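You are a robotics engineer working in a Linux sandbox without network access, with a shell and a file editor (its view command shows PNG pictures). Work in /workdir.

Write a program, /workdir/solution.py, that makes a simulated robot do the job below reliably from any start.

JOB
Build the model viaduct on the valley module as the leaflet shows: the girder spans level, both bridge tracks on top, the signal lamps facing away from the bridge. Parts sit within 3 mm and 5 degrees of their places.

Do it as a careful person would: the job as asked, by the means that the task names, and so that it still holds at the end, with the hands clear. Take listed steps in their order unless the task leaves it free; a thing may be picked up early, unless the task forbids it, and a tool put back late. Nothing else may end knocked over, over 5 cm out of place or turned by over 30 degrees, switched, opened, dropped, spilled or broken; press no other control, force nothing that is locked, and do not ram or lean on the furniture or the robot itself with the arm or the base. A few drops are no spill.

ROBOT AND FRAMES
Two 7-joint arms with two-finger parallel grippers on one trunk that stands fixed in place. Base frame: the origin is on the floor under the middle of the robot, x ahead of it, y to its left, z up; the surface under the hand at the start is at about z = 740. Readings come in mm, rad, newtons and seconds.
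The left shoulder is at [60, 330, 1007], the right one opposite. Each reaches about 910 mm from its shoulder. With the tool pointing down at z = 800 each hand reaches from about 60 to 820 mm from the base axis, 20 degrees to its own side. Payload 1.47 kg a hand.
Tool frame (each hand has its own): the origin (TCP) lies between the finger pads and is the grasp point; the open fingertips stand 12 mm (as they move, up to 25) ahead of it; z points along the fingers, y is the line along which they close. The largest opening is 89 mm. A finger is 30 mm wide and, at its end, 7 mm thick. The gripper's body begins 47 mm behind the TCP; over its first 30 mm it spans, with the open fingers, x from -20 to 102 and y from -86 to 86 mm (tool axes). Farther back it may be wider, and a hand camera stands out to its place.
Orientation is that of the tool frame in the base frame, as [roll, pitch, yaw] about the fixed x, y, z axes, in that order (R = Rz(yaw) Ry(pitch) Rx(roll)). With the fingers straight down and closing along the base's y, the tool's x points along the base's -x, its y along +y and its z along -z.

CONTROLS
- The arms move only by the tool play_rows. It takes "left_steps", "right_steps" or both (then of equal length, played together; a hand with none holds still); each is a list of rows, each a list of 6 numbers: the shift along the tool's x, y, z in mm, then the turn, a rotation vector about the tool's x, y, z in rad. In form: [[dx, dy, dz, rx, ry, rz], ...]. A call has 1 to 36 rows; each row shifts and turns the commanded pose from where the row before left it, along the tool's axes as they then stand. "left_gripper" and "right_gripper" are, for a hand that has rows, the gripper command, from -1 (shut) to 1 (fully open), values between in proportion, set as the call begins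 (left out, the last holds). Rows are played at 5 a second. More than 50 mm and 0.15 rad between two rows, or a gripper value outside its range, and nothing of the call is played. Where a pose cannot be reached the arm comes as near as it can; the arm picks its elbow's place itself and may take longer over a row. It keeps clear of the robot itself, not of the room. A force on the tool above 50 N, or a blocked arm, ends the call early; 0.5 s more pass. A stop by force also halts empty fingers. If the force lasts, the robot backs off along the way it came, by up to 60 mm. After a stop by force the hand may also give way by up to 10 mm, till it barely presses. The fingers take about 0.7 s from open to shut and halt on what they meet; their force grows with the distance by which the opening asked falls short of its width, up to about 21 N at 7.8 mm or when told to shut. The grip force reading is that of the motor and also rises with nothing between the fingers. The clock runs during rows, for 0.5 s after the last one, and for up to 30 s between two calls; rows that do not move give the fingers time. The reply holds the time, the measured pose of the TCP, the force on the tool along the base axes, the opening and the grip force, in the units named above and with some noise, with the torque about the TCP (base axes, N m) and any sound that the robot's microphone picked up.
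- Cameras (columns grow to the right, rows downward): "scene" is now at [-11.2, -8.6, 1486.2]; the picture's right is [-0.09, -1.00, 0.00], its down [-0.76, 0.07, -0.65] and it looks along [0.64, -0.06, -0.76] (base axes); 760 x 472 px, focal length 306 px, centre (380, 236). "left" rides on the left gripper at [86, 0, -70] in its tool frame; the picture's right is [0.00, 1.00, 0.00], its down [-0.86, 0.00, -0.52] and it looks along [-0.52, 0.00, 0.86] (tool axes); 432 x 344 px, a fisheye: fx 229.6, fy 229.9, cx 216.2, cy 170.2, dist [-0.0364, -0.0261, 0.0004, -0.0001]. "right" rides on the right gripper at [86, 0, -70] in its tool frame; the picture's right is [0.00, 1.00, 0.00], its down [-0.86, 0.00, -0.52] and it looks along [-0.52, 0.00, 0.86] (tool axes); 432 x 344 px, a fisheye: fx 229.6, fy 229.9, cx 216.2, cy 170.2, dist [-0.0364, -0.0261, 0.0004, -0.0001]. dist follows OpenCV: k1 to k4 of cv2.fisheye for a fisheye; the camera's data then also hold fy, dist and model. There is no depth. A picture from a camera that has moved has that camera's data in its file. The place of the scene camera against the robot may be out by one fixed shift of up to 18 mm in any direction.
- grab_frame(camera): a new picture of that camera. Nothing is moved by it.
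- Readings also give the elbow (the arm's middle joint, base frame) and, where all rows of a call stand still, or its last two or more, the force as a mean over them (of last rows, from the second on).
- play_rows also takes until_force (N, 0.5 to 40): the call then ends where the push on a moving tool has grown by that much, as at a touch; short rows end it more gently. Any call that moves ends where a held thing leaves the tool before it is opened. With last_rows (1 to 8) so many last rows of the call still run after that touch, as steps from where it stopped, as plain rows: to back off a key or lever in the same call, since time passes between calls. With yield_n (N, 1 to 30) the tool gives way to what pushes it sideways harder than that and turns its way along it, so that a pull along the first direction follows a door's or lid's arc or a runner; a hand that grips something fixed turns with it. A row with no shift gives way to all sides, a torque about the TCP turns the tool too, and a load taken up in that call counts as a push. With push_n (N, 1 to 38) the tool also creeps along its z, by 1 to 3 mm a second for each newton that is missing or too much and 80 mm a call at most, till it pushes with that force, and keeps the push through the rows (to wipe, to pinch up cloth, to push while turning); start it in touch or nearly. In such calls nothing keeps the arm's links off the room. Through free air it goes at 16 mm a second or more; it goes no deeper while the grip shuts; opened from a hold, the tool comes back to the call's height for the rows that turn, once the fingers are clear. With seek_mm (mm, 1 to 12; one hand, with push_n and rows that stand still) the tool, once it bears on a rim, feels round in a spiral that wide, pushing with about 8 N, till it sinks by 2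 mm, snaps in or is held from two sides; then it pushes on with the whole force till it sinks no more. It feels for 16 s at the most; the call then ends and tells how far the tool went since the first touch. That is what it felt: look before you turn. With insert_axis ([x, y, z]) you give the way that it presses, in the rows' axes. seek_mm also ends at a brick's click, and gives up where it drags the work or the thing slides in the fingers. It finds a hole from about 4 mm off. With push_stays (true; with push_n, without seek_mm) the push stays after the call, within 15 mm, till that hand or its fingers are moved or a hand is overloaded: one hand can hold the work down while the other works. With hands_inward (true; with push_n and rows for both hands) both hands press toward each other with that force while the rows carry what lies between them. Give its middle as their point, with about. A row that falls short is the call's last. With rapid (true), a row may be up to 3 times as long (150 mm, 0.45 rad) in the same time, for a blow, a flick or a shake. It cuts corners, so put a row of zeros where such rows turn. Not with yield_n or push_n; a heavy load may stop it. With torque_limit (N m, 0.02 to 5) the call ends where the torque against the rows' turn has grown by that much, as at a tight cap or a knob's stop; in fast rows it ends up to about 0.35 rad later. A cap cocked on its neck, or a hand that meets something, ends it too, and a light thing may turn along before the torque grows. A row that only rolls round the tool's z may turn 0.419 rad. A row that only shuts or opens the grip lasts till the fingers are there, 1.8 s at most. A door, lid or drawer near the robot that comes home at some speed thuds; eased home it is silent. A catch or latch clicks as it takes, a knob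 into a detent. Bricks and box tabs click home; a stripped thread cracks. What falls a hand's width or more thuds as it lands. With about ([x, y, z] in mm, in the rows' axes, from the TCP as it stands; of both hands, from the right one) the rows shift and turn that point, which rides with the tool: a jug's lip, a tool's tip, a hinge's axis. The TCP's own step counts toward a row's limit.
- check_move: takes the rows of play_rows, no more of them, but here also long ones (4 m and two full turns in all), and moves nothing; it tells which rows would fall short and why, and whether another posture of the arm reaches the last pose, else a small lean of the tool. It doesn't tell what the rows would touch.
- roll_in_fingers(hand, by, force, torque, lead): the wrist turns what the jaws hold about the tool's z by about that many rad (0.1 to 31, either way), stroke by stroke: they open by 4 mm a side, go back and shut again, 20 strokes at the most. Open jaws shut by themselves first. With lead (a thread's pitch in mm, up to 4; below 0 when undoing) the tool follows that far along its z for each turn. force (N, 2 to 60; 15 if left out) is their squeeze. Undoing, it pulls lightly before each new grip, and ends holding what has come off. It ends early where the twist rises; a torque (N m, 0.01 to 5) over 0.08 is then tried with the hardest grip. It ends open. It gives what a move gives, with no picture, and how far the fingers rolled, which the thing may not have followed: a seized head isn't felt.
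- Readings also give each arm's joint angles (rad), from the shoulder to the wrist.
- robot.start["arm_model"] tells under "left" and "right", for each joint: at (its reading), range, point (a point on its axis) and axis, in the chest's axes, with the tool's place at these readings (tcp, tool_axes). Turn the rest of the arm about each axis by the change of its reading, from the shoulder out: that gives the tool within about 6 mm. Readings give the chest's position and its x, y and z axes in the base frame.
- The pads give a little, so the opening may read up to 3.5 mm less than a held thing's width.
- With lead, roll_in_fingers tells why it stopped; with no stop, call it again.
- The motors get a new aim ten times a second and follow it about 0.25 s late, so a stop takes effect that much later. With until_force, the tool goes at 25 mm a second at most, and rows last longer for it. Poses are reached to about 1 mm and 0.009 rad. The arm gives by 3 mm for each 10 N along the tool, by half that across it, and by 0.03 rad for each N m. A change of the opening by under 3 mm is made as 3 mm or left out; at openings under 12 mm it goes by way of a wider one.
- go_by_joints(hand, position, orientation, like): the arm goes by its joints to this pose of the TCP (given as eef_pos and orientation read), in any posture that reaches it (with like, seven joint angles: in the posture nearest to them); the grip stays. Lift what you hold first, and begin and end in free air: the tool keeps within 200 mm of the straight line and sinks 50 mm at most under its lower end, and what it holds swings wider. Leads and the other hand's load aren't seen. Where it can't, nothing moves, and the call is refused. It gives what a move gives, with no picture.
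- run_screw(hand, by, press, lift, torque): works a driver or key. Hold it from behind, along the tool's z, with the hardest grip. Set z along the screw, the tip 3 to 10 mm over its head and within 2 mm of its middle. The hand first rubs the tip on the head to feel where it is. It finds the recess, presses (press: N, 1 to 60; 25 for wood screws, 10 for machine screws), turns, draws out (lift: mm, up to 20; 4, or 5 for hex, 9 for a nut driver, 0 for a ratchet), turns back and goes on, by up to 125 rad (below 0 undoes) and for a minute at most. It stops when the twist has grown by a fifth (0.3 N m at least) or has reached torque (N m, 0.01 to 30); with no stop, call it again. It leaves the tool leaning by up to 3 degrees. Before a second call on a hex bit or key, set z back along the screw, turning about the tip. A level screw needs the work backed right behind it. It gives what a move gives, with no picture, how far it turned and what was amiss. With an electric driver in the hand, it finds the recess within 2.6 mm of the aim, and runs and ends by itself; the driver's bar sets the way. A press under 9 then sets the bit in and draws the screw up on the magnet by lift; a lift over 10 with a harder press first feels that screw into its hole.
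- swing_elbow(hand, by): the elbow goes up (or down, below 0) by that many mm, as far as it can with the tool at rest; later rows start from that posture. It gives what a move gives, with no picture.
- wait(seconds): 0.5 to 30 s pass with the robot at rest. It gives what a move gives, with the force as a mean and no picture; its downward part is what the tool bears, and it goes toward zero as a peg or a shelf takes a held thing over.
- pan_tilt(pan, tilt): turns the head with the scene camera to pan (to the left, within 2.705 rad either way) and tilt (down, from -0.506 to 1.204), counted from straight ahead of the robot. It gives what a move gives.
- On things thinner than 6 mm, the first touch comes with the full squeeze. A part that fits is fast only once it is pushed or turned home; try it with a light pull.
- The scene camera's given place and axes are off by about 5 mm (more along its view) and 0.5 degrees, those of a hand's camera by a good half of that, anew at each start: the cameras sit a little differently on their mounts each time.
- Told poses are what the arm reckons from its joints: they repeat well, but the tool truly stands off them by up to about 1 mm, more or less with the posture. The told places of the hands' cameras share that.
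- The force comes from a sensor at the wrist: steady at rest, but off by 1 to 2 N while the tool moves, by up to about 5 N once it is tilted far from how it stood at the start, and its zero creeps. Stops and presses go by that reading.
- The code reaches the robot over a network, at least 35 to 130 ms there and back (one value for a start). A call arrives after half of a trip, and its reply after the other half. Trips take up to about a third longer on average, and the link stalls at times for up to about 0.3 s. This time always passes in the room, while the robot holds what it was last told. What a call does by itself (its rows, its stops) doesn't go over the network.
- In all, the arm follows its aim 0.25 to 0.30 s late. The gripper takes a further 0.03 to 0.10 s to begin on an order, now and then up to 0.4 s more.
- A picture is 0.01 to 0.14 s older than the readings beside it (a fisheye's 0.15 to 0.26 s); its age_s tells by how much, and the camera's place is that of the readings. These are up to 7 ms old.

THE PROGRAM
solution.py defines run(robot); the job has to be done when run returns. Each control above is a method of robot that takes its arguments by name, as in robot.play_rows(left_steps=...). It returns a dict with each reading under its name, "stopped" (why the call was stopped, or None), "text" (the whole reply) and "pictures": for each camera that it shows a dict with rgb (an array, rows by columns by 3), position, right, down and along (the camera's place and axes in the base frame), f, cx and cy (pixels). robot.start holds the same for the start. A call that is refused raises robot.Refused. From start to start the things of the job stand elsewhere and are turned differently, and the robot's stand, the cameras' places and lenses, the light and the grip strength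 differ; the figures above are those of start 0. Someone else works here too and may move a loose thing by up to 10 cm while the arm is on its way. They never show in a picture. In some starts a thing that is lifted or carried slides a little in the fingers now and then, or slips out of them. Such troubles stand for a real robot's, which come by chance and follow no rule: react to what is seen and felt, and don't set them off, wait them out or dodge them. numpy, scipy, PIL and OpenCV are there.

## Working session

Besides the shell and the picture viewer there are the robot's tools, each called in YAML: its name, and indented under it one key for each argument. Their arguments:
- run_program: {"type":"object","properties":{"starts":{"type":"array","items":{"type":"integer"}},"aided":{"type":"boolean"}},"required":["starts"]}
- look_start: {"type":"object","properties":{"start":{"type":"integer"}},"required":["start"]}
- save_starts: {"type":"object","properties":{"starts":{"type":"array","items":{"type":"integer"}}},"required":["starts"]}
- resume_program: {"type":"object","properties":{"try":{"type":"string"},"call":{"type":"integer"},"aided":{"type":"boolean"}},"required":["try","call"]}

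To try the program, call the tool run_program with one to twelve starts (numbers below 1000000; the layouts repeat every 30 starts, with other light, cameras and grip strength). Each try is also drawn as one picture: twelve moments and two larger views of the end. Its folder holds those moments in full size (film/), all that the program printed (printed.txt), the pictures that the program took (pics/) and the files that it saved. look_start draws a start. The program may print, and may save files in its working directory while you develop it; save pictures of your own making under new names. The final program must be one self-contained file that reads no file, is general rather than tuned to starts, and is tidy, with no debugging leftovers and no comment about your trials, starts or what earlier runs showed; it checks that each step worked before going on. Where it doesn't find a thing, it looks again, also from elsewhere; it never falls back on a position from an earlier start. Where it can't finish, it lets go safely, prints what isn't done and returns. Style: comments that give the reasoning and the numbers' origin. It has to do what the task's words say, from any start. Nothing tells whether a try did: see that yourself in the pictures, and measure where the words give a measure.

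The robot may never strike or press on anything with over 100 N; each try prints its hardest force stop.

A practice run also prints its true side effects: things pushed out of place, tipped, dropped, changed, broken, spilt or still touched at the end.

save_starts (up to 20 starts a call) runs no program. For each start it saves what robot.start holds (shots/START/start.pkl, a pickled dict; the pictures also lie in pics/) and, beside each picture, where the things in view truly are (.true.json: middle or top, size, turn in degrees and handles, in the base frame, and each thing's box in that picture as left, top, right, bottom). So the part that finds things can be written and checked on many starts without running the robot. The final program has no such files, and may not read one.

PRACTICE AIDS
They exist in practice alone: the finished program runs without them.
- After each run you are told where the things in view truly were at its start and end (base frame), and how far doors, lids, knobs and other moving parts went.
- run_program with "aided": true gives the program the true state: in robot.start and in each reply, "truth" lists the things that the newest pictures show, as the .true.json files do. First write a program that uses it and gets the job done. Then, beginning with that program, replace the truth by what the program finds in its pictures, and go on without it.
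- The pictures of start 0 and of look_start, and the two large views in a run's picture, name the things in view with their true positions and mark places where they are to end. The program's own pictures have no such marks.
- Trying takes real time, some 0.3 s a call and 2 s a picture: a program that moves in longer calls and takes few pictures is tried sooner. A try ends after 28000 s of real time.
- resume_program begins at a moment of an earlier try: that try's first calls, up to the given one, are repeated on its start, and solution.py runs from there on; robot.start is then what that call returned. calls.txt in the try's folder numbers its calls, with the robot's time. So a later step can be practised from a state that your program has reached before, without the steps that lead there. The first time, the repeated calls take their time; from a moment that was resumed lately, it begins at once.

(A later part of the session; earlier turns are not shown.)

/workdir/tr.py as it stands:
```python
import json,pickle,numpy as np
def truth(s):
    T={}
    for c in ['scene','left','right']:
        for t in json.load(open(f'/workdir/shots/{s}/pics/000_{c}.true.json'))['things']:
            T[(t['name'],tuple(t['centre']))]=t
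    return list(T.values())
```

```bash
cd /workdir && cat src/e_move.py src/f_find.py
```

```text
# ---------------------------------------------------------------- moving and looking

class Trouble(Exception):
    """Something didn't go as planned; the step is then taken again from a new look."""


class Hand(Arm):
    def __init__(self, start, name):
        super().__init__(start, name)
        self.name, self.side = name, 1 if name == 'left' else -1
        self.correction = np.zeros(6)   # how its camera truly sits against the told place
        self.part = None                # what it holds
        self.hold = None                # that part's pose in the tool's frame
        self.aim = None                 # the pose last commanded, while the arm is known to follow it
        self.parked = False
        # Beside its own shoulder and above all things: out of the other arm's way and the scene camera's.
        self.parking = pose((330, 470 * self.side, 1080)) @ turn_z(90 * self.side) @ DOWN


class Mover:
    """Moves one hand at a time and keeps it clear of what is known to stand on the bench."""

    def __init__(self, robot):
        self.robot, self.reading = robot, robot.start
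        self.hands = [Hand(robot.start, name) for name in ('left', 'right')]
        self.relief = None

    def call(self, control, **arguments):
        try:
            self.reading = getattr(self.robot, control)(**arguments)
        except self.robot.Refused as refusal:
            raise Trouble(f'{control} was refused: {refusal}') from None
        return self.reading['stopped']

    def read(self, hand, what):
        return np.array(self.reading[f'{hand.name}_{what}'])

    def tool(self, hand):
        return pose(self.read(hand, 'eef_pos'), Rotation.from_euler('xyz', self.read(hand, 'orientation')).as_rotvec())

    def opening(self, hand):
        return round(float(self.read(hand, 'width')))

    def cloud(self, hand):
        """The hand with what it holds, as points in the tool's frame."""
        points = gripper_cloud(self.opening(hand))
        return points if hand.part is None else np.concatenate([points, apply(hand.hold, hand.part.kind.cloud)])

    def slide(self, hand, goal, step=20.0, **options):
        """Goes straight to a pose in rows of so many mm; tells why it stopped, if it did.

        Rows go on from the commanded pose, and the joints follow that in steps of 0.1 degrees.
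        Reckoning from the measured pose would add one such step's error to the next.
        """
        now = self.tool(hand)
        way = inv(now if hand.aim is None or gap(now, hand.aim)[0] > 1.6 else hand.aim) @ goal
        shift, turn = way[:3, 3], turn_of(way)
        count = min(36, int(max(np.linalg.norm(shift) / step, np.linalg.norm(turn) / 0.08)) + 1)
        rows = [[*(shift @ pose(turn=turn * i / count)[:3, :3] / count).tolist(), *(turn / count).tolist()] for i in range(count)]
        stopped = self.call('play_rows', **{f'{hand.name}_steps': rows}, **options)
        hand.aim = None if stopped else goal
        return stopped

    def fingers(self, hand, opening):
        self.call('play_rows', **{f'{hand.name}_steps': [[0] * 6] * 4, f'{hand.name}_gripper': min(1, opening / 44.5 - 1)})

    def routes(self, hand, goal):
        """Ways to a pose as lists of joint angles, shortest first: straight, or drawn up and back at either end."""
        def detours(end):
            back = unit((hand.shoulder - end[:3, 3]) * (1, 1, 0))
            poses = [shifted(end, (0, 0, up) + away * way) for up in (50, 120) for away in (0, 70, 160)
                     for way in (back, np.array([-1, 0, 0]))[:2 if away else 1]]
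            return [[]] + [[q] for q in hand.inverse(poses) if np.isfinite(q[0])]

        first, last = self.read(hand, 'joint angles'), hand.inverse(goal)[0]
        if np.isnan(last[0]):
            return []
        routes = [[first, *a, *b, last] for a, b in itertools.product(detours(self.tool(hand)), detours(goal))]
        return sorted(routes, key=lambda route: len(route) / 4 + np.abs(np.diff(route, axis=0)[:, :6]).sum())

    def travel(self, hand, goal):
        """Goes through free air to a pose, once the other arm is out of the way."""
        other = self.hands[hand is self.hands[0]]
        if not other.parked and goal is not hand.parking:
            self.travel(other, other.parking)
        cloud, rooms = self.cloud(hand), {}

        def room(a, b):
            if (key := (*a, *b)) not in rooms:
                # No point of the hand moves much more than 15 mm between two of these postures.
                count = int(np.abs(b - a) @ (45, 45, 20, 30, 20, 20, 8)) + 2
                rooms[key] = self.relief.room(cloud, hand.forward(np.linspace(a, b, count))[0])
            return rooms[key]

        for route in self.routes(hand, goal):
            legs = list(zip(route, route[1:]))
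            if self.relief is not None:
                # It may begin or end near something, but comes no nearer on the way.
                begin, end = room(route[0], route[0])[0], room(route[-1], route[-1])[0]
                if end < 2 or any(room(*leg).min() < min(10, begin - 1, end - 1) for leg in legs):
                    continue
            hand.parked, hand.aim = False, None
            for _, joints in legs:
                to = goal if joints is route[-1] else hand.forward([joints])[0][0]
                if stopped := self.call('go_by_joints', hand=hand.name, position=to[:3, 3].tolist(), like=joints.tolist(),
                                        orientation=Rotation.from_matrix(to[:3, :3]).as_euler('xyz').tolist()):
                    raise Trouble(f'the {hand.name} arm stopped on its way: {stopped}')
            hand.parked, hand.aim = goal is hand.parking, goal
            return
        raise Trouble(f'no clear way for the {hand.name} hand')

    def look(self, hand):
        """A picture from a hand at rest; it may be a quarter second old, hence the wait."""
        self.call('wait', seconds=0.5)
        view = View(self.robot.grab_frame(camera=hand.name)['pictures'][hand.name])
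        view.hand, view.tool = hand, self.tool(hand)
        view.place = nudged(view.told, hand.correction)
        view.in_front = [(gripper(self.opening(hand)), view.told @ inv(MOUNT))]
        return view


# ---------------------------------------------------------------- finding things

def on_table(x, y, degrees):
    return pose((x, y, TABLE)) @ turn_z(degrees)


def flat(x):
    """A twist from a shift and a turn on the table."""
    return np.array([x[0], x[1], 0, 0, 0, x[2]])


def find_module(view, around, reach, step):
    """The module's pose near a guess, and its edges' support. It is the one large green thing on the bench."""
    # Walls and bench are near grey, so the picture's median colour stands for that of the light.
    rgb = cv2.GaussianBlur(view.rgb / np.median(view.rgb.reshape(-1, 3), 0), (0, 0), 1.0)
    green = np.clip((rgb[..., 1] - rgb[..., [0, 2]].max(2)) / (rgb[..., 1] + 0.1) / 0.1, 0, 1).astype(np.float32)
    # It is green but for the river, its shore and the banks' inner walls; the table round it is not.
    points, normals, _, blocks = MODULE.skin(18.0)
    bare = (normals[:, 0] == 0) & ((np.abs(points[:, 1] + 43) < 30) | (normals[:, 1] * points[:, 1] < -190))
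    apron = Solid([block((-85, 20), 265, (-1, 0))]).skin(18.0)[0]
    ground = blocks < len(GROUND) - 3
    points, sign = np.r_[points[ground], apron], np.r_[np.where(bare[ground], -1, 1), -np.ones(len(apron))]
    seen = view.sees(apply(around, points), [(MODULE, around)]) & (points[:, 2] >= 0)
    seen &= (points[:, 2] > 0) | (MODULE.distance(points) > 3)
    shifts = np.array([(x, y, 0) for x, y in itertools.product(np.arange(-reach, reach + 1, step), repeat=2)])
    guesses = []
    for turned in (around @ turn_z(degrees) for degrees in np.arange(-7, 8) * step / 4):
        scores = sample(green, view.project(apply(turned, points[seen]) + shifts[:, None])) @ sign[seen]
        guesses.append((scores.max(), shifted(turned, shifts[scores.argmax()])))
    fits = []
    for _, where in sorted(guesses, key=lambda guess: -guess[0])[:3]:
        for reaches in ((6, 4, 3), (3, 2, 1.5)):
            sighting = Sighting(view, MODULE, where, lambda x: inv(view.place) @ nudged(where, flat(x)))
            x, _, support = fit([sighting], (10, 10, 0.05), reaches)
            where = nudged(where, flat(x))
        fits.append((where, support))
    return max(fits, key=lambda found: found[1])


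def calibrate(views, module):
    """Fits the module's pose and how each hand's camera truly sits to views of the module from all sides."""
    hands = list(dict.fromkeys(view.hand for view in views))
    # A camera may sit some mm off across its view, more along it, and about 0.3 degrees askew.
    doubt, x = [2, 2, 0.01] + [2, 2, 4, 0.005, 0.005, 0.005] * len(hands), None

    def camera(view, x):
        return nudged(view.told, x[3 + 6 * hands.index(view.hand):])

    for reaches in ((8, 6, 4), (3, 2, 1.5, 1.5)):
        sightings = [Sighting(view, MODULE, module if x is None else nudged(module, flat(x)),
                              lambda x, view=view: inv(camera(view, x)) @ nudged(module, flat(x))) for view in views]
        x, _, support = fit(sightings, doubt, reaches, x)
        for view in views:
            view.place = camera(view, x)
    for hand, correction in zip(hands, x[3:].reshape(-1, 6)):
        hand.correction = correction
    return nudged(module, flat(x)), support


class Evidence:
    """What edges a set of views shows in the space over a patch of the table, gathered in a grid.

    A true edge shows at the same cell from all sides and adds up; what only lines up from one
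    side cancels. Level edges are kept as vectors of twice their angle, upright ones as a number.
    """

    CELL, LAYER, LAYERS, RIM = 2.0, 4.0, 26, 46

    def __init__(self, views, module, x, y):
        self.module = module
        self.x, self.y = [np.arange(low - self.RIM * self.CELL, high + self.RIM * self.CELL, self.CELL) for low, high in (x, y)]
        self.sums = np.zeros((self.LAYERS, 3, len(self.x), len(self.y)), np.float32)
        weights = np.zeros_like(self.sums[:, 0])
        for view in views:
            channel = (view.slopes[0] ** 2 + view.slopes[1] ** 2).argmax(2)[..., None]
            slope = np.concatenate([np.take_along_axis(s, channel, 2) for s in view.slopes], 2) / np.float32(view.grain)
            power = (slope ** 2).sum(2, keepdims=True)
            field = np.dstack([slope, power / (power + 3.0 ** 2)])
            for layer in range(self.LAYERS):
                self.add(view, field, layer, weights[layer])
        self.sums /= weights[:, None] + 0.5

    def add(self, view, field, layer, weights):
        # The mapping is smooth, so it is worked out for every eighth cell and stretched.
        x, y = np.meshgrid(*[a[0] + self.CELL * (3.5 + np.arange(-8, len(a) + 8, 8)) for a in (self.x, self.y)], indexing='ij')
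        points = np.stack([x, y, np.full_like(x, layer * self.LAYER)], 2)
        at, *moved = [view.project(apply(self.module, points + step)) for step in np.r_[[(0, 0, 0)], np.eye(3)]]
        # A view counts in full where it resolves 1.25 mm and not at all beyond 2.5 mm.
        ways = [m - at for m in moved]
        weight = np.clip(np.sqrt(np.abs(np.linalg.det(np.stack(ways[:2], 2)))) * 2.5 - 1, 0, 1) * view.covers(at, 12)
        if not weight.any():
            return
        u, v, xu, xv, yu, yv, zu, zv, weight = [
            cv2.resize(a.astype(np.float32), None, fx=8, fy=8)[8:8 + len(self.x), 8:8 + len(self.y)]
            for a in np.dstack([at, *ways, weight]).transpose(2, 0, 1)]
        gu, gv, strength = cv2.split(cv2.remap(field, u, v, cv2.INTER_NEAREST))
        nx, ny, strength = gu * xu + gv * xv, gu * yu + gv * yv, strength * weight
        level = strength / (nx * nx + ny * ny + 1e-6)
        length = zu * zu + zv * zv
        self.sums[layer, 0] += level * (ny * ny - nx * nx)
        self.sums[layer, 1] -= level * 2 * nx * ny
        self.sums[layer, 2] += strength * (length - 2 * (gu * zu + gv * zv) ** 2 / (gu * gu + gv * gv + 1e-6)) / (length + 0.02)
        weights += weight

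    def guesses(self, kind, count, rest=np.eye(4)):
        """The poses on the table that the edges bear out best for a kind resting in a certain way."""
        # Edges count by the share of the views from above that show them.
        eyes = [(150 * np.cos(a), 150 * np.sin(a), 220) for a in np.arange(8) * np.pi / 4]
        share = np.mean([kind.rough.facing(apply(inv(rest), eye)) for eye in eyes], 0) * np.linalg.norm(kind.rough.pieces, axis=1)
        step = np.degrees(3 / np.linalg.norm((apply(rest, kind.cloud))[:, :2], axis=1).max())
        turns = np.linspace(0, 360 / len(kind.turns), int(360 / len(kind.turns) / step) + 1, endpoint=False)
        rows, columns = len(self.x) - 2 * self.RIM, len(self.y) - 2 * self.RIM
        best, best_turn = np.full((rows, columns), -1, np.float32), np.zeros((rows, columns))
        picks = np.searchsorted(np.cumsum(share), spread(100, 1) * share.sum())
        for degrees in turns:
            T = turn_z(degrees) @ rest
            cells = np.rint(apply(T, kind.rough.points[picks]) / (self.CELL, self.CELL, self.LAYER)).astype(int)
            dx, dy, dz = unit(kind.rough.pieces[picks] @ T[:3, :3].T).T
            score = np.zeros((rows, columns), np.float32)
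            for (i, j, layer), factors in zip(cells + (self.RIM, self.RIM, 0), np.c_[dx * dx - dy * dy, 2 * dx * dy, dz * dz]):
                for channel in (2,) if factors[2] > 0.5 else (0, 1):
                    cv2.scaleAdd(self.sums[min(layer, self.LAYERS - 1), channel, i:i + rows, j:j + columns], factors[channel] / 100, score, score)
            best_turn[score > best], best = degrees, np.maximum(best, score)
        i, j = np.nonzero(best >= cv2.dilate(best, np.ones((9, 9))))
        order = np.argsort(-best[i, j])[:count]
        return [(best[a, b], self.module @ pose((self.x[a + self.RIM], self.y[b + self.RIM], 0)) @ turn_z(best_turn[a, b]) @ rest)
                for a, b in zip(i[order], j[order])]


def refine(kind, where, views, frame, doubt, reaches, others=()):
    """Lays a part on its edges in the views, moving it along the axes of `frame`. Gives its pose and their support."""
    local, x = inv(frame) @ where, np.zeros(6)
    for some in (reaches[:-2], reaches[-2:]):
        if some:
            sightings = [Sighting(view, kind.shape, nudged(frame, x) @ local,
                                  lambda x, back=inv(view.place) @ frame: nudged(back, x) @ local, others) for view in views]
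            x, _, support = fit(sightings, doubt, some, x)
    return nudged(frame, x) @ local, support


def upright_frame(kind, where):
    """The base's axes in a part's middle."""
    return pose(apply(where, kind.middle))


# How far a part on the table may be from a guess: it can't sink or tilt, but the told poses err a little.
RESTING = (3, 3, 0.3, 0.002, 0.002, 0.1)
```

```bash
cd /workdir && cat src/g_plan.py; cat dev.py; cat x_collect.py; cat t2.py; cat mk.py
```

```text
# ---------------------------------------------------------------- choosing hands and grips

Grip = collections.namedtuple('Grip', 'tool width opening cost')        # tool: its pose in the part's frame
Move = collections.namedtuple('Move', 'cost part hand grip goal seated')

CARRY = 115     # the tallest part stands 100 mm high


class Part:
    def __init__(self, kind, where):
        self.kind, self.where, self.built = kind, where, False


@functools.lru_cache(None)
def grips(kind):
    """The ways to hold a part: by each of its faces, the camera on either side, the hand leaning or not."""
    found = []
    for rank, (turn, width, height, x, low) in enumerate(kind.faces):
        pad = np.array([(a, 0, fingertip(width) - b) for a in range(-15, 16) for b in range(36)])
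        for side, lean in itertools.product((0, 180), (0, 10, -10, 20, -20, 30, -30, 40)):
            tool = turn_z(turn + side) @ turn_y(lean) @ DOWN
            points = apply(tool, pad)
            rise = low - points[:, 2].min()
            bearing = points[np.abs(points[:, 2] + rise - height) < 1.5].mean(0)
            # 7 mm of play on each side is ample; 4 mm gets in beside a close neighbour.
            for play, dearer in ((7, 0), (4, 0.8)):
                found.append(Grip(shifted(tool, (x - bearing[0], -bearing[1], rise)), width, round(width + 2 * play),
                                  0.3 * rank + 0.5 * (lean / 20) ** 2 + dearer))
    return found


def height_of(cloud, where):
    return apply(where, cloud)[:, 2].min() - TABLE


def approach_height(kind, where):
    """How far above its place a carried part arrives: over the standing parts, and on the module over its banks."""
    height = height_of(kind.cloud, where)
    return CARRY if height < 5 else max(35, 142 - height)


class Planner:
    """Prices the ways to move a part. Tight room, a stretched arm and a leaning hand cost more."""

    def __init__(self, hands, module, parts, part):
        self.hands, self.module, self.parts, self.part = hands, module, parts, part
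        self.relief = relief_of(module, [other for other in parts if other is not part])
        self.grips = grips(part.kind)
        self.fetch = self.access(part.where, True) + [grip.cost for grip in self.grips]

    def access(self, where, picking):
        """What it costs each hand to use each grip on the part at a pose; infinite where it can't."""
        tools = np.array([where @ grip.tool for grip in self.grips])
        clouds = [gripper_cloud(grip.opening if picking else round(grip.width + 8)) for grip in self.grips]
        if picking:
            lifts = [max(40, CARRY - height_of(cloud, tool)) for cloud, tool in zip(clouds, tools)]
        else:
            lifts = [approach_height(self.part.kind, where)] * len(tools)
        raised = np.array([shifted(tool, (0, 0, lift)) for tool, lift in zip(tools, lifts)])
        costs = []
        for hand in self.hands:
            joints = hand.inverse(np.r_[tools, raised]).reshape(2, -1, 7)
            costs.append(np.maximum(0, (1.1 - joints[..., 3].min(0)) / 0.4) ** 2 + 0.6 * np.abs(joints[..., 2]).max(0)
                         + np.where(np.abs(joints[0] - joints[1]).max(1) < 1, 0, np.inf))
        costs = np.nan_to_num(costs, nan=np.inf, posinf=np.inf)
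        for g in np.flatnonzero(np.isfinite(costs).any(0)):
            room = self.relief.room(clouds[g], tools[g], floor=1)[0]
            costs[:, g] += (4 / room) ** 2 if room >= 2 else np.inf
        return costs

    def to(self, goal, seated):
        """The cheapest single move to a pose."""
        moves = []
        for turned in (goal @ turn_z(degrees) for degrees in (self.part.kind.turns if seated else (0,))):
            costs = self.fetch + self.access(turned, False)
            h, g = np.unravel_index(costs.argmin(), costs.shape)
            moves.append(Move(costs[h, g], self.part, self.hands[h], self.grips[g], turned, seated))
        return min(moves, key=lambda move: move.cost)

    def spots(self, near):
        """Poses on the bare table with room all round, nearest to a point first."""
        places = [self.module @ pose((x, y, 0)) for x in range(-185, 120, 25) for y in range(-360, 361, 30)]
        for place in sorted(places, key=lambda place: np.linalg.norm(place[:2, 3] - near)):
            for degrees in range(0, 360 // len(self.part.kind.turns), 45):
                spot = place @ turn_z(degrees)
                if (apply(self.relief.back @ spot, self.part.kind.cloud)[:, 0].min() > TABLE_TOP[0][0] + 12
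                        and self.relief.room(self.part.kind.cloud, spot)[0] == Relief.MOST):
                    yield spot

    def by_way_of_table(self, seat):
        """The first of two moves that bring the part to its seat, with a new grip or hand for the second."""
        arrive = np.min([self.access(seat @ turn_z(degrees), False) for degrees in self.part.kind.turns], 0)
        arrive += [grip.cost for grip in self.grips]
        best = Move(np.inf, *[None] * 5)
        # Straight ahead of the robot both hands reach well.
        for count, spot in enumerate(itertools.islice(self.spots((450, 0)), 120)):
            first = self.to(spot, False)
            if first.cost < best.cost:
                both = first._replace(cost=first.cost + (self.access(spot, True) + arrive).min())
                best = min(best, both, key=lambda move: move.cost)
            if best.cost < self.fetch.min() + arrive.min() + 0.5 + count / 10:
                break
        return best
import glob,pickle,vz,time
for _f in sorted(glob.glob('/workdir/src/[a-y]_*.py')): exec(compile(open(_f).read(),_f,'exec'))
np.set_printoptions(precision=2,suppress=True,linewidth=160)
def wire(im,v,solid,T,s,col=(0,255,0)):
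    for b in solid.blocks:
        for i,j,_,_ in EDGES:
            P=apply(T,b[i]+np.outer(np.linspace(0,1,12),b[j]-b[i])); C=apply(inv(v.place),P)
            if C[:,2].min()<5: continue
            cv2.polylines(im,[((v.project(P)+.5)*s*16).astype(np.int32)],False,col,1,cv2.LINE_AA,4)
def canvas(v,s=2): return cv2.resize(v.rgb.astype(np.uint8),None,fx=s,fy=s,interpolation=cv2.INTER_CUBIC)
def dots(im,g,x,s):
    if len(g.points):
        for p,q in zip(g.pixels(x),g.support(x)): cv2.circle(im,tuple(((p+.5)*s*16).astype(int)),18,(int(255*(1-q)),int(255*q),0),-1,cv2.LINE_AA,4)
KINDS={'short stone pier':SHORT,'medium stone pier':MEDIUM,'tall stone pier':TALL,'stone abutment':ABUTMENT,'girder span':SPAN,'bridge track':TRACK,'track signal':SIGNAL}
class H_:
    def __init__(s,n): s.name=n; s.correction=np.zeros(6)
def load_views(run):
    L=pickle.load(open(run+'/log.pkl','rb')); H={n:H_(n) for n in('left','right')}; V=[]; T={}
    for tag,cam,o,r in L:
        for t in o.get('truth',[]):
            if t['name'] in KINDS: T[tuple(t['centre'])]=(KINDS[t['name']],on_table(*t['centre'][:2],t['yaw']))
        v=View(o['pictures'][cam]); v.tag=tag
        if cam=='scene': S=v; continue
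        v.hand=H[cam]; v.in_front=[(gripper(round(r[cam+'_width'])),v.told@inv(MOUNT))]; V.append(v)
    return S,V,H,list(T.values())
def yaw(T): return np.degrees(np.arctan2(T[1,0],T[0,0]))
import pickle
class Spy:
    def __init__(s,r): s.r=r; s.start=r.start; s.Refused=r.Refused; s.log=[]; s.last=r.start; s.tag=''
    def __getattr__(s,n):
        def f(**k):
            o=getattr(s.r,n)(**k)
            if n=='grab_frame': s.log.append((s.tag,k['camera'],o,s.last))
            else: s.last=o
            return o
        return f
VIEWS=[((-260,60,250),0),((-250,290,250),0),((-60,320,250),0),((-75,60,215),0),((-130,10,250),90),((0,0,220),90),((-10,190,270),90),((-110,430,250),270),((20,410,250),270),((0,130,220),270)]
def run(robot):
    robot=Spy(robot); m=Mover(robot)
    for h in m.hands: m.travel(h,h.parking)
    m.call('pan_tilt',pan=-0.1,tilt=0.88); m.call('wait',seconds=0.5)
    v=View(robot.grab_frame(camera='scene')['pictures']['scene'])
    M,sup=find_module(v,on_table(600,0,0),250,10); print('scene',M[:2,3].round(1),turn_of(M)[2].round(3),round(sup,2))
    h=m.hands[0]; m.travel(h,M@pose((-120,0,260))@DOWN); robot.tag='first'
    M,sup=find_module(m.look(h),M,40,4); print('hand',M[:2,3].round(1),turn_of(M)[2].round(3),round(sup,2))
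    if sup<0.65: return
    m.relief=Relief(M,[(MODULE,M),(Solid(BENCH+[block(215,430,(0,102))]),M)])
    for h in m.hands:
        for (x,y,z),yaw in VIEWS:
            P=[M@pose((x,y*h.side,z))@turn_z((yaw+d)*h.side)@DOWN@pose((-86,0,70)) for d in (0,15,30,45)]
            q=h.inverse(P); ok=np.isfinite(q[:,0])&(q[:,2]==0)&(q[:,6]<2.2)
            if not ok.any(): print('unreachable',h.name,x,y,z,yaw); continue
            try: m.travel(h,P[ok.argmax()])
            except Trouble as e: print(e,x,y,z,yaw); continue
            robot.tag=(x,y,z,yaw); m.look(h)
    if TEST:
        h=m.hands[1]; G0=M@pose((-120,-100,220))@turn_z(-90)@DOWN; m.travel(h,G0); rs=np.random.RandomState(0)
        def rep(t,G):
            b=m.tool(h); print(t,np.round(b[:3,3]-G[:3,3],2),np.round(turn_of(inv(G)@b),4),m.reading['clock'])
        rep('go',G0)
        for name,opt in (('one row',{}),('3mm rows',dict(step=3)),('1mm rows',dict(step=1.01)),('force 3mm',dict(step=3,until_force=5)),('force 1mm',dict(step=1.01,until_force=5))):
            for i in range(6):
                G=m.tool(h); G[:3,3]=G0[:3,3]+(*rs.uniform(-1,1,2),-12*(i%2==0)); m.slide(h,G,**opt); rep(name,G)
        for i in range(8):
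            G=nudged(G0,[0,0,0,*rs.uniform(-.006,.006,3)]); G[2,3]-=12*(i%2==0)
            a=G@pose((0,0,-4),(0,0,.04)); w1=inv(m.tool(h))@a; w2=inv(a)@G
            m.call('play_rows',right_steps=[[*w[:3,3].tolist(),*turn_of(w).tolist()] for w in (w1,w2)]); rep('rock',G)
        for i in range(6):
            G=nudged(G0,[*rs.uniform(-20,20,3),*rs.uniform(-.006,.006,3)]); m.travel(h,G); rep('go',G)
            G=shifted(G,(0,0,-20)); m.slide(h,G,step=5); rep(' then',G)
    pickle.dump(robot.log,open('log.pkl','wb')); print(m.reading['clock'])
TEST=False
exec(open('/workdir/dev.py').read())
import tr,sys
def layout(s):
    st=pickle.load(open(f'shots/{s}/start.pkl','rb'))
    W,_=find_module(View(st['pictures']['scene']),on_table(600,0,0),250,10)
    M=on_table(round((W[0,3]-547)/50)*50+547,round((W[1,3]+40)/50)*50-40,0)
    return st,M,[Part(KINDS[t['name']],on_table(*t['centre'][:2],t['yaw'])) for t in tr.truth(s) if t['name'] in KINDS]
def desc(m):
    if not np.isfinite(m.cost): return 'X'
    return f"{m.hand.name[0]}{np.degrees(np.arccos(-m.grip.tool[2,2].clip(-1,1))):.0f}:{m.cost:.1f}"
if __name__=='__main__':
  for s in range(int(sys.argv[1]),30,2):
    st,M,parts=layout(s); hands=[Hand(st,n) for n in('left','right')]; o=[]; t=time.time()
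    for kind,at,turn in STEPS:
        seat=M@pose(at)@turn_z(turn)
        c=sorted([p for p in parts if p.kind is kind and not p.built],key=lambda p:-p.where[1,3])
        if not c: o.append('-'); continue
        P=Planner(hands,M,parts,c[0]); m=P.to(seat,True); d=desc(m)
        if m.cost>3:
            d=f'[{kind.name[:3]} {d} f{P.fetch.min():.1f}'+(' via '+desc(P.by_way_of_table(seat)) if np.isfinite(P.fetch.min()) else '')+']'
        o.append(d); c[0].where=seat; c[0].built=True
    print(s,len(parts),*o,round(time.time()-t))
import sys,glob
# usage: mk.py [extra files]; concatenates src and dev extras into solution.py
src=''.join(open(f).read() for f in sorted(glob.glob('/workdir/src/[a-y]_*.py')))
for f in sys.argv[1:]: src+='\n\n'+open(f).read()
open('/workdir/solution.py','w').write(src)
compile(src,'solution.py','exec'); print(len(src.splitlines()),'lines')
```

View /workdir/start0/pics/000_scene.png

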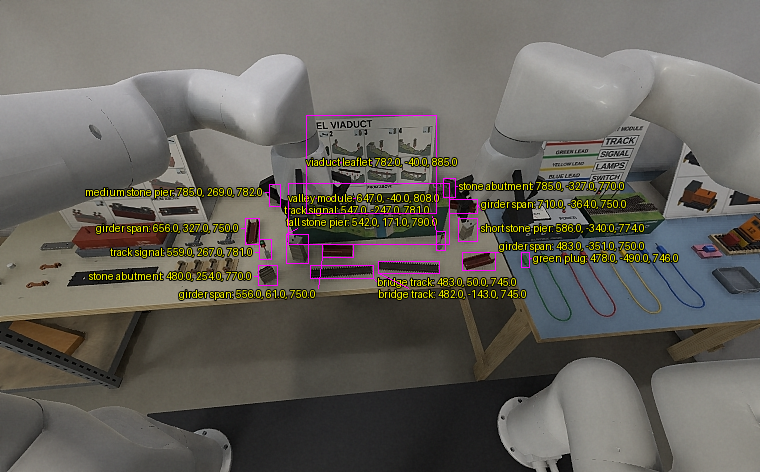

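```bash
cd /workdir && cat t1.py t3.py vz.py tr.py; ls runs; (OMP_NUM_THREADS=1 python3 t2.py 0 > o0 & OMP_NUM_THREADS=1 python3 t2.py 1 > o1; wait); sort -n o0 o1
```

```text
exec(open('/workdir/dev.py').read())
for run in ('010_start0','012_start30','012_start31','012_start32'):
    S,V,H,T=load_views('runs/'+run)
    M,_=find_module(S,on_table(600,0,0),250,10); M,_=find_module(V[0],M,40,4)
    M,sup=calibrate(V,M); print(run)
    E=Evidence(V,M,(-215,208),(-400,440))
    for k in KINDS.values():
        t=time.time(); G=E.guesses(k,sum(kk is k for kk,_ in T)+3); o=[]
        for sc,W in G:
            c=apply(W,k.middle); O=[(MODULE,M)]
            vs=sorted([v for v in V if v.sees(c[None],O)[0]],key=lambda v:np.linalg.norm(v.place[:3,3]-c))[:5]
            R=[refine(k,W@turn_z(a),vs,upright_frame(k,W),RESTING,(4,3,2,1.5),O) for a in ((0,180) if len(k.turns)==1 else (0,))]
            W=R[0][0]
            d=[(np.linalg.norm(W[:2,3]-P[:2,3]),kk,P) for kk,P in T]; d,kk,P=min(d,key=lambda a:a[0])
            o.append(f"{sc:.2f}:"+'/'.join(f'{r[1]:.2f}' for r in R)+(f"*({d:.1f},{(yaw(W)-yaw(P)+90)%(360/len(k.turns))-90:.0f},{len(vs)})" if kk is k and d<8 else kk.name[0] if d<25 else ''))
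        print(' ',k.name[:6],*o,round(time.time()-t,1),'s')
exec(open('/workdir/t2.py').read().split("if __name__")[0])
for s in range(30):
    st,M,parts=layout(s); hands=[Hand(st,n) for n in('left','right')]
    for kind,at,turn in STEPS:
        seat=M@pose(at)@turn_z(turn)
        c=sorted([p for p in parts if p.kind is kind and not p.built],key=lambda p:-p.where[1,3])
        P=Planner(hands,M,parts,c[0])
        if P.fetch.min()>3:
            p=c[0]; G=grips(kind); T=np.array([p.where@g.tool for g in G]); reach=np.any([np.isfinite(h.inverse(T)[:,0]) for h in hands],0)
            r=lambda R:np.array([R.room(gripper_cloud(g.opening),t)[0] for g,t in zip(G,T)])
            a,b=r(P.relief),r(relief_of(M,[]))
            print(s,kind.name[:8],np.round((inv(M)@p.where)[:2,3]),round(yaw(p.where)),'base',p.where[:2,3],'reach',reach.sum(),'room',a.max(),a[reach].max(initial=-9),'alone',b.max(),b[reach].max(initial=-9))
        if s==0 and kind is ABUTMENT:
            print([(round(g.cost,1),round(yaw(g.tool)),round(g.tool[2,0]*57),P.relief.room(gripper_cloud(round(g.width+8)),seat@g.tool)[0]) for g in P.grips[::2]])
        c[0].where=seat; c[0].built=True
import numpy as np, cv2, json, pickle, glob
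def load(run, name):
    p = json.load(open(f'{run}/pics/{name}.json'))
    p = {k:(np.array(v) if isinstance(v,list) else v) for k,v in p.items()}
    p['rgb'] = cv2.imread(f'{run}/pics/{name}.png')[...,::-1].copy()
    return p
def proj(p, X):
    X = np.asarray(X,float) - p['position']
    x,y,z = X@p['right'], X@p['down'], X@p['along']
    if p.get('model')=='fisheye':
        r = np.hypot(x,y)+1e-12; t = np.arctan2(r,z); k=p['dist']; t2=t*t
        d = t*(1+t2*(k[0]+t2*(k[1]+t2*(k[2]+t2*k[3]))))/r
        return np.stack([p['cx']+p['f']*x*d, p['cy']+p['fy']*y*d],-1)
    return np.stack([p['cx']+p['f']*x/z, p['cy']+p['f']*y/z],-1)
def ray(p, uv):
    uv=np.asarray(uv,float)
    x=(uv[...,0]-p['cx'])/p['f']; y=(uv[...,1]-p['cy'])/p.get('fy',p['f'])
    if p.get('model')=='fisheye':
        d=np.hypot(x,y)+1e-12; t=d.copy(); k=p['dist']
        for i in range(20):
            t2=t*t; t=d/(1+t2*(k[0]+t2*(k[1]+t2*(k[2]+t2*k[3]))))
        s=np.sin(t)/d; v=np.stack([x*s,y*s,np.cos(t)],-1)
    else: v=np.stack([x,y,np.ones_like(x)],-1)
    v=v@np.array([p['right'],p['down'],p['along']])
    return v/np.linalg.norm(v,axis=-1,keepdims=True)
def plane(p, o, u, v, w, h, s):
    a,b = np.meshgrid((np.arange(int(w*s))+.5)/s,(np.arange(int(h*s))+.5)/s)
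    X = np.array(o,float)+a[...,None]*np.array(u)+b[...,None]*np.array(v)
    uv = proj(p,X).astype(np.float32)
    return cv2.remap(p['rgb'],uv[...,0],uv[...,1],cv2.INTER_CUBIC)
def save(n, a): cv2.imwrite('/workdir/v/'+n+'.png', np.ascontiguousarray(a[...,::-1]))
def big(p, s=3, box=None):
    a=p['rgb']
    if p.get('model')=='fisheye': a=a[::-1,::-1]
    if box: a=a[box[1]:box[3],box[0]:box[2]]
    return cv2.resize(a,None,fx=s,fy=s,interpolation=cv2.INTER_CUBIC)
def tile(ims, n):
    h=max(i.shape[0] for i in ims); w=max(i.shape[1] for i in ims)
    out=np.zeros((h*((len(ims)+n-1)//n),w*n,3),np.uint8)
    for k,i in enumerate(ims): out[k//n*h:k//n*h+i.shape[0],k%n*w:k%n*w+i.shape[1]]=i
    return out
import json,pickle,numpy as np
def truth(s):
    T={}
    for c in ['scene','left','right']:
        for t in json.load(open(f'/workdir/shots/{s}/pics/000_{c}.true.json'))['things']:
            T[(t['name'],tuple(t['centre']))]=t
    return list(T.values())
002_start1
004_start0
005_start0
006_start0
007_start0
008_start0
009_start0
010_start0
011_start0
012_start30
012_start31
012_start32
0 13 l0:0.9 [abu X f1.7 via r10:2.9] r10:0.5 r10:0.4 l30:1.4 l0:0.2 [gir X finf] r0:0.2 r10:0.3 l0:1.1 r0:1.1 l0:0.2 r10:0.3 2
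1 13 l0:0.9 r0:2.2 r10:0.9 l10:0.3 l20:0.7 [gir X finf] [gir X finf] r20:1.3 r0:0.2 l0:1.1 r0:1.1 l0:0.2 r0:0.2 2
2 13 l0:0.7 r30:2.5 r0:0.2 l10:0.4 r0:0.5 l0:0.2 l0:0.4 r0:0.4 r0:0.2 l0:1.1 r10:1.5 l0:0.2 r10:0.3 1
3 13 l0:0.7 r0:1.0 r10:0.5 l10:0.7 l30:1.4 [gir X finf] [gir l20:3.2 f3.1 via l20:3.5] r0:0.3 r0:0.3 l0:1.1 r0:1.1 l0:0.2 r0:0.2 2
4 13 l0:2.4 [abu X f0.7 via r20:1.5] r0:0.2 l0:0.3 l10:0.9 l0:0.2 [gir X finf] [gir X finf] r0:0.2 l0:1.1 r0:1.1 l0:0.2 r0:0.2 1
5 13 l0:0.7 r0:0.9 r10:0.3 r0:0.2 [med X finf] l0:0.3 r0:0.4 [gir X finf] r10:0.4 r0:1.1 r0:1.1 l0:0.2 r0:0.2 1
6 13 l0:1.1 [abu X f1.2 via r20:2.3] r10:0.6 r10:0.4 l40:2.3 l10:0.9 r10:0.7 r10:0.7 r0:0.2 r0:1.2 r0:1.1 l10:0.3 [sig r20:3.2 f3.1 via r20:3.4] 2
7 13 [abu X f0.9 via l10:2.0] [abu r10:4.9 f0.3 via r10:1.4] r10:0.6 l20:0.7 l20:1.3 l0:0.3 l10:0.7 r10:0.7 [gir r30:3.7 f3.5 via r30:4.2] l0:1.1 r0:1.1 l10:0.3 r0:0.2 2
8 13 l0:0.8 r0:0.7 r20:1.3 l10:0.7 l20:1.3 [gir X finf] l20:1.6 r10:0.4 r10:0.3 l0:1.1 r0:1.1 l10:0.3 r20:0.7 1
9 13 [abu X f2.9 via l20:4.0] r0:2.2 r10:0.5 l10:0.7 l20:1.3 l0:0.6 l0:0.4 [gir X finf] r10:1.6 l0:1.1 r0:1.1 l0:0.2 r0:0.2 2
10 13 l0:2.8 r10:1.2 r10:0.6 l20:1.0 l30:2.0 [gir X finf] l20:1.1 r0:0.3 r0:0.2 r0:1.2 r0:1.1 l0:0.2 r0:0.2 2
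11 13 [abu l0:5.4 f0.7 via l0:1.9] [abu r10:4.7 f0.2 via r10:1.4] r10:0.3 l0:0.2 l20:0.7 [gir X finf] l10:0.7 r10:2.5 r0:0.2 l0:1.1 r0:1.1 l0:0.2 r0:0.2 2
12 13 [abu X f1.4 via l10:2.4] r0:0.7 r10:0.7 r10:0.3 l20:1.3 l0:0.2 r10:0.4 r0:0.4 r10:0.3 l0:1.1 r0:1.1 l10:0.3 r10:0.3 2
13 13 l10:1.3 [abu r10:8.4 f0.6 via l20:1.5] r0:0.2 l0:0.3 l10:0.9 l10:1.2 l10:0.6 [gir r30:6.3 f6.2 via l30:6.6] r20:0.9 l0:1.1 r0:1.1 l0:0.2 r0:0.2 3
14 13 [abu l10:8.4 f0.6 via l10:1.7] r0:0.7 r10:0.5 l10:0.7 l20:1.3 l20:0.9 l10:0.9 r30:2.6 r0:0.2 l0:1.1 r0:1.1 l0:0.2 r10:0.3 2
15 13 l30:2.4 r30:2.7 r10:0.5 l30:1.7 l20:1.3 l0:0.2 [gir X finf] r0:0.4 r10:0.5 l0:1.1 r0:1.1 l10:0.3 r0:0.2 2
16 13 l20:2.6 r0:0.7 r10:0.3 l20:1.0 r0:0.2 l20:0.7 [gir X finf] r0:1.9 r0:0.2 r0:1.2 r0:1.1 l20:1.6 r10:0.3 2
17 13 l0:0.7 [abu X f0.7 via r0:1.9] r0:0.2 l10:0.4 l20:1.1 l10:0.5 [gir l10:5.9 f5.5 via l10:6.1] r0:0.2 r0:0.2 l0:1.1 r0:1.1 l0:0.2 r0:0.2 2
18 13 l0:0.8 [abu X f0.8 via r10:1.9] r0:0.2 l30:1.7 r20:1.0 l10:0.3 r20:1.5 r0:0.2 [gir X finf] r0:1.1 r0:1.1 l0:0.2 r0:0.2 2
19 13 [abu X f1.5 via l10:3.3] [abu r10:6.2 f0.5 via r10:1.4] r10:0.5 r10:0.7 l20:1.3 l0:0.3 [gir l30:3.6 f3.5 via l30:4.1] r0:0.3 [gir X finf] l0:1.1 r0:1.1 l0:0.2 r0:0.2 4
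20 13 [abu l20:4.0 f1.7 via l20:2.7] r10:1.4 r10:0.5 l10:0.7 l20:1.3 l10:0.5 l0:0.2 r0:0.3 r0:0.2 l20:2.1 r0:1.1 l0:0.2 r0:0.2 2
21 13 l0:0.7 [abu X finf] r10:0.6 l10:0.4 l20:1.2 l0:0.3 l10:0.3 r20:2.8 r0:0.2 l0:1.1 r0:1.1 l0:0.2 r0:0.2 2
22 13 [abu l10:4.8 f0.8 via l10:2.1] [abu r0:4.4 f0.5 via r10:1.8] r20:0.7 r0:0.2 r20:1.3 [gir X finf] r0:0.3 r20:1.1 r0:0.2 r0:1.1 r0:1.1 l0:0.2 r0:0.2 3
23 13 l0:0.7 [abu X finf] r10:0.5 l10:0.7 l30:1.6 l10:1.1 l0:0.8 r20:1.1 [gir X finf] l0:1.1 r0:1.1 l0:0.2 r0:0.2 1
24 13 [abu X f2.9 via l30:3.9] r10:1.2 r0:0.2 l0:0.3 l10:0.9 l0:0.2 r20:0.9 [gir X finf] r0:0.2 l0:1.1 r0:1.1 l10:0.4 r0:0.2 2
25 13 l0:0.7 r0:0.7 l10:0.6 l10:0.7 r10:1.0 l10:0.3 [gir l20:3.2 f2.9 via l20:3.2] r0:0.2 r10:0.3 l0:1.1 r0:1.1 l0:0.2 r0:0.2 2
26 13 l0:2.4 r0:0.7 r10:0.5 l10:0.7 [med X f1.1 via l10:1.4] [gir X finf] l10:1.7 r30:2.1 r0:0.2 l0:1.1 r0:1.1 l0:0.2 r0:0.2 2
27 13 l10:1.2 [abu X f1.8 via r30:2.9] r10:0.5 l10:0.7 l30:1.4 [gir X finf] l20:0.9 [gir r40:5.0 f4.9 via r40:5.3] r20:1.2 l0:1.1 r0:1.1 l0:0.2 r0:0.2 2
28 13 [abu l0:5.8 f4.0 via l0:4.9] r10:1.2 r10:0.6 r10:0.5 l30:2.0 l0:0.3 l20:1.8 r0:0.3 r0:0.2 r0:1.2 r0:1.1 l0:0.2 r0:0.2 2
29 13 l0:0.8 r20:1.6 r0:0.2 l0:0.3 l10:0.8 l0:0.2 l0:0.3 [gir X finf] r0:0.2 l0:1.1 r0:1.1 l10:0.4 r0:0.2 1
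```

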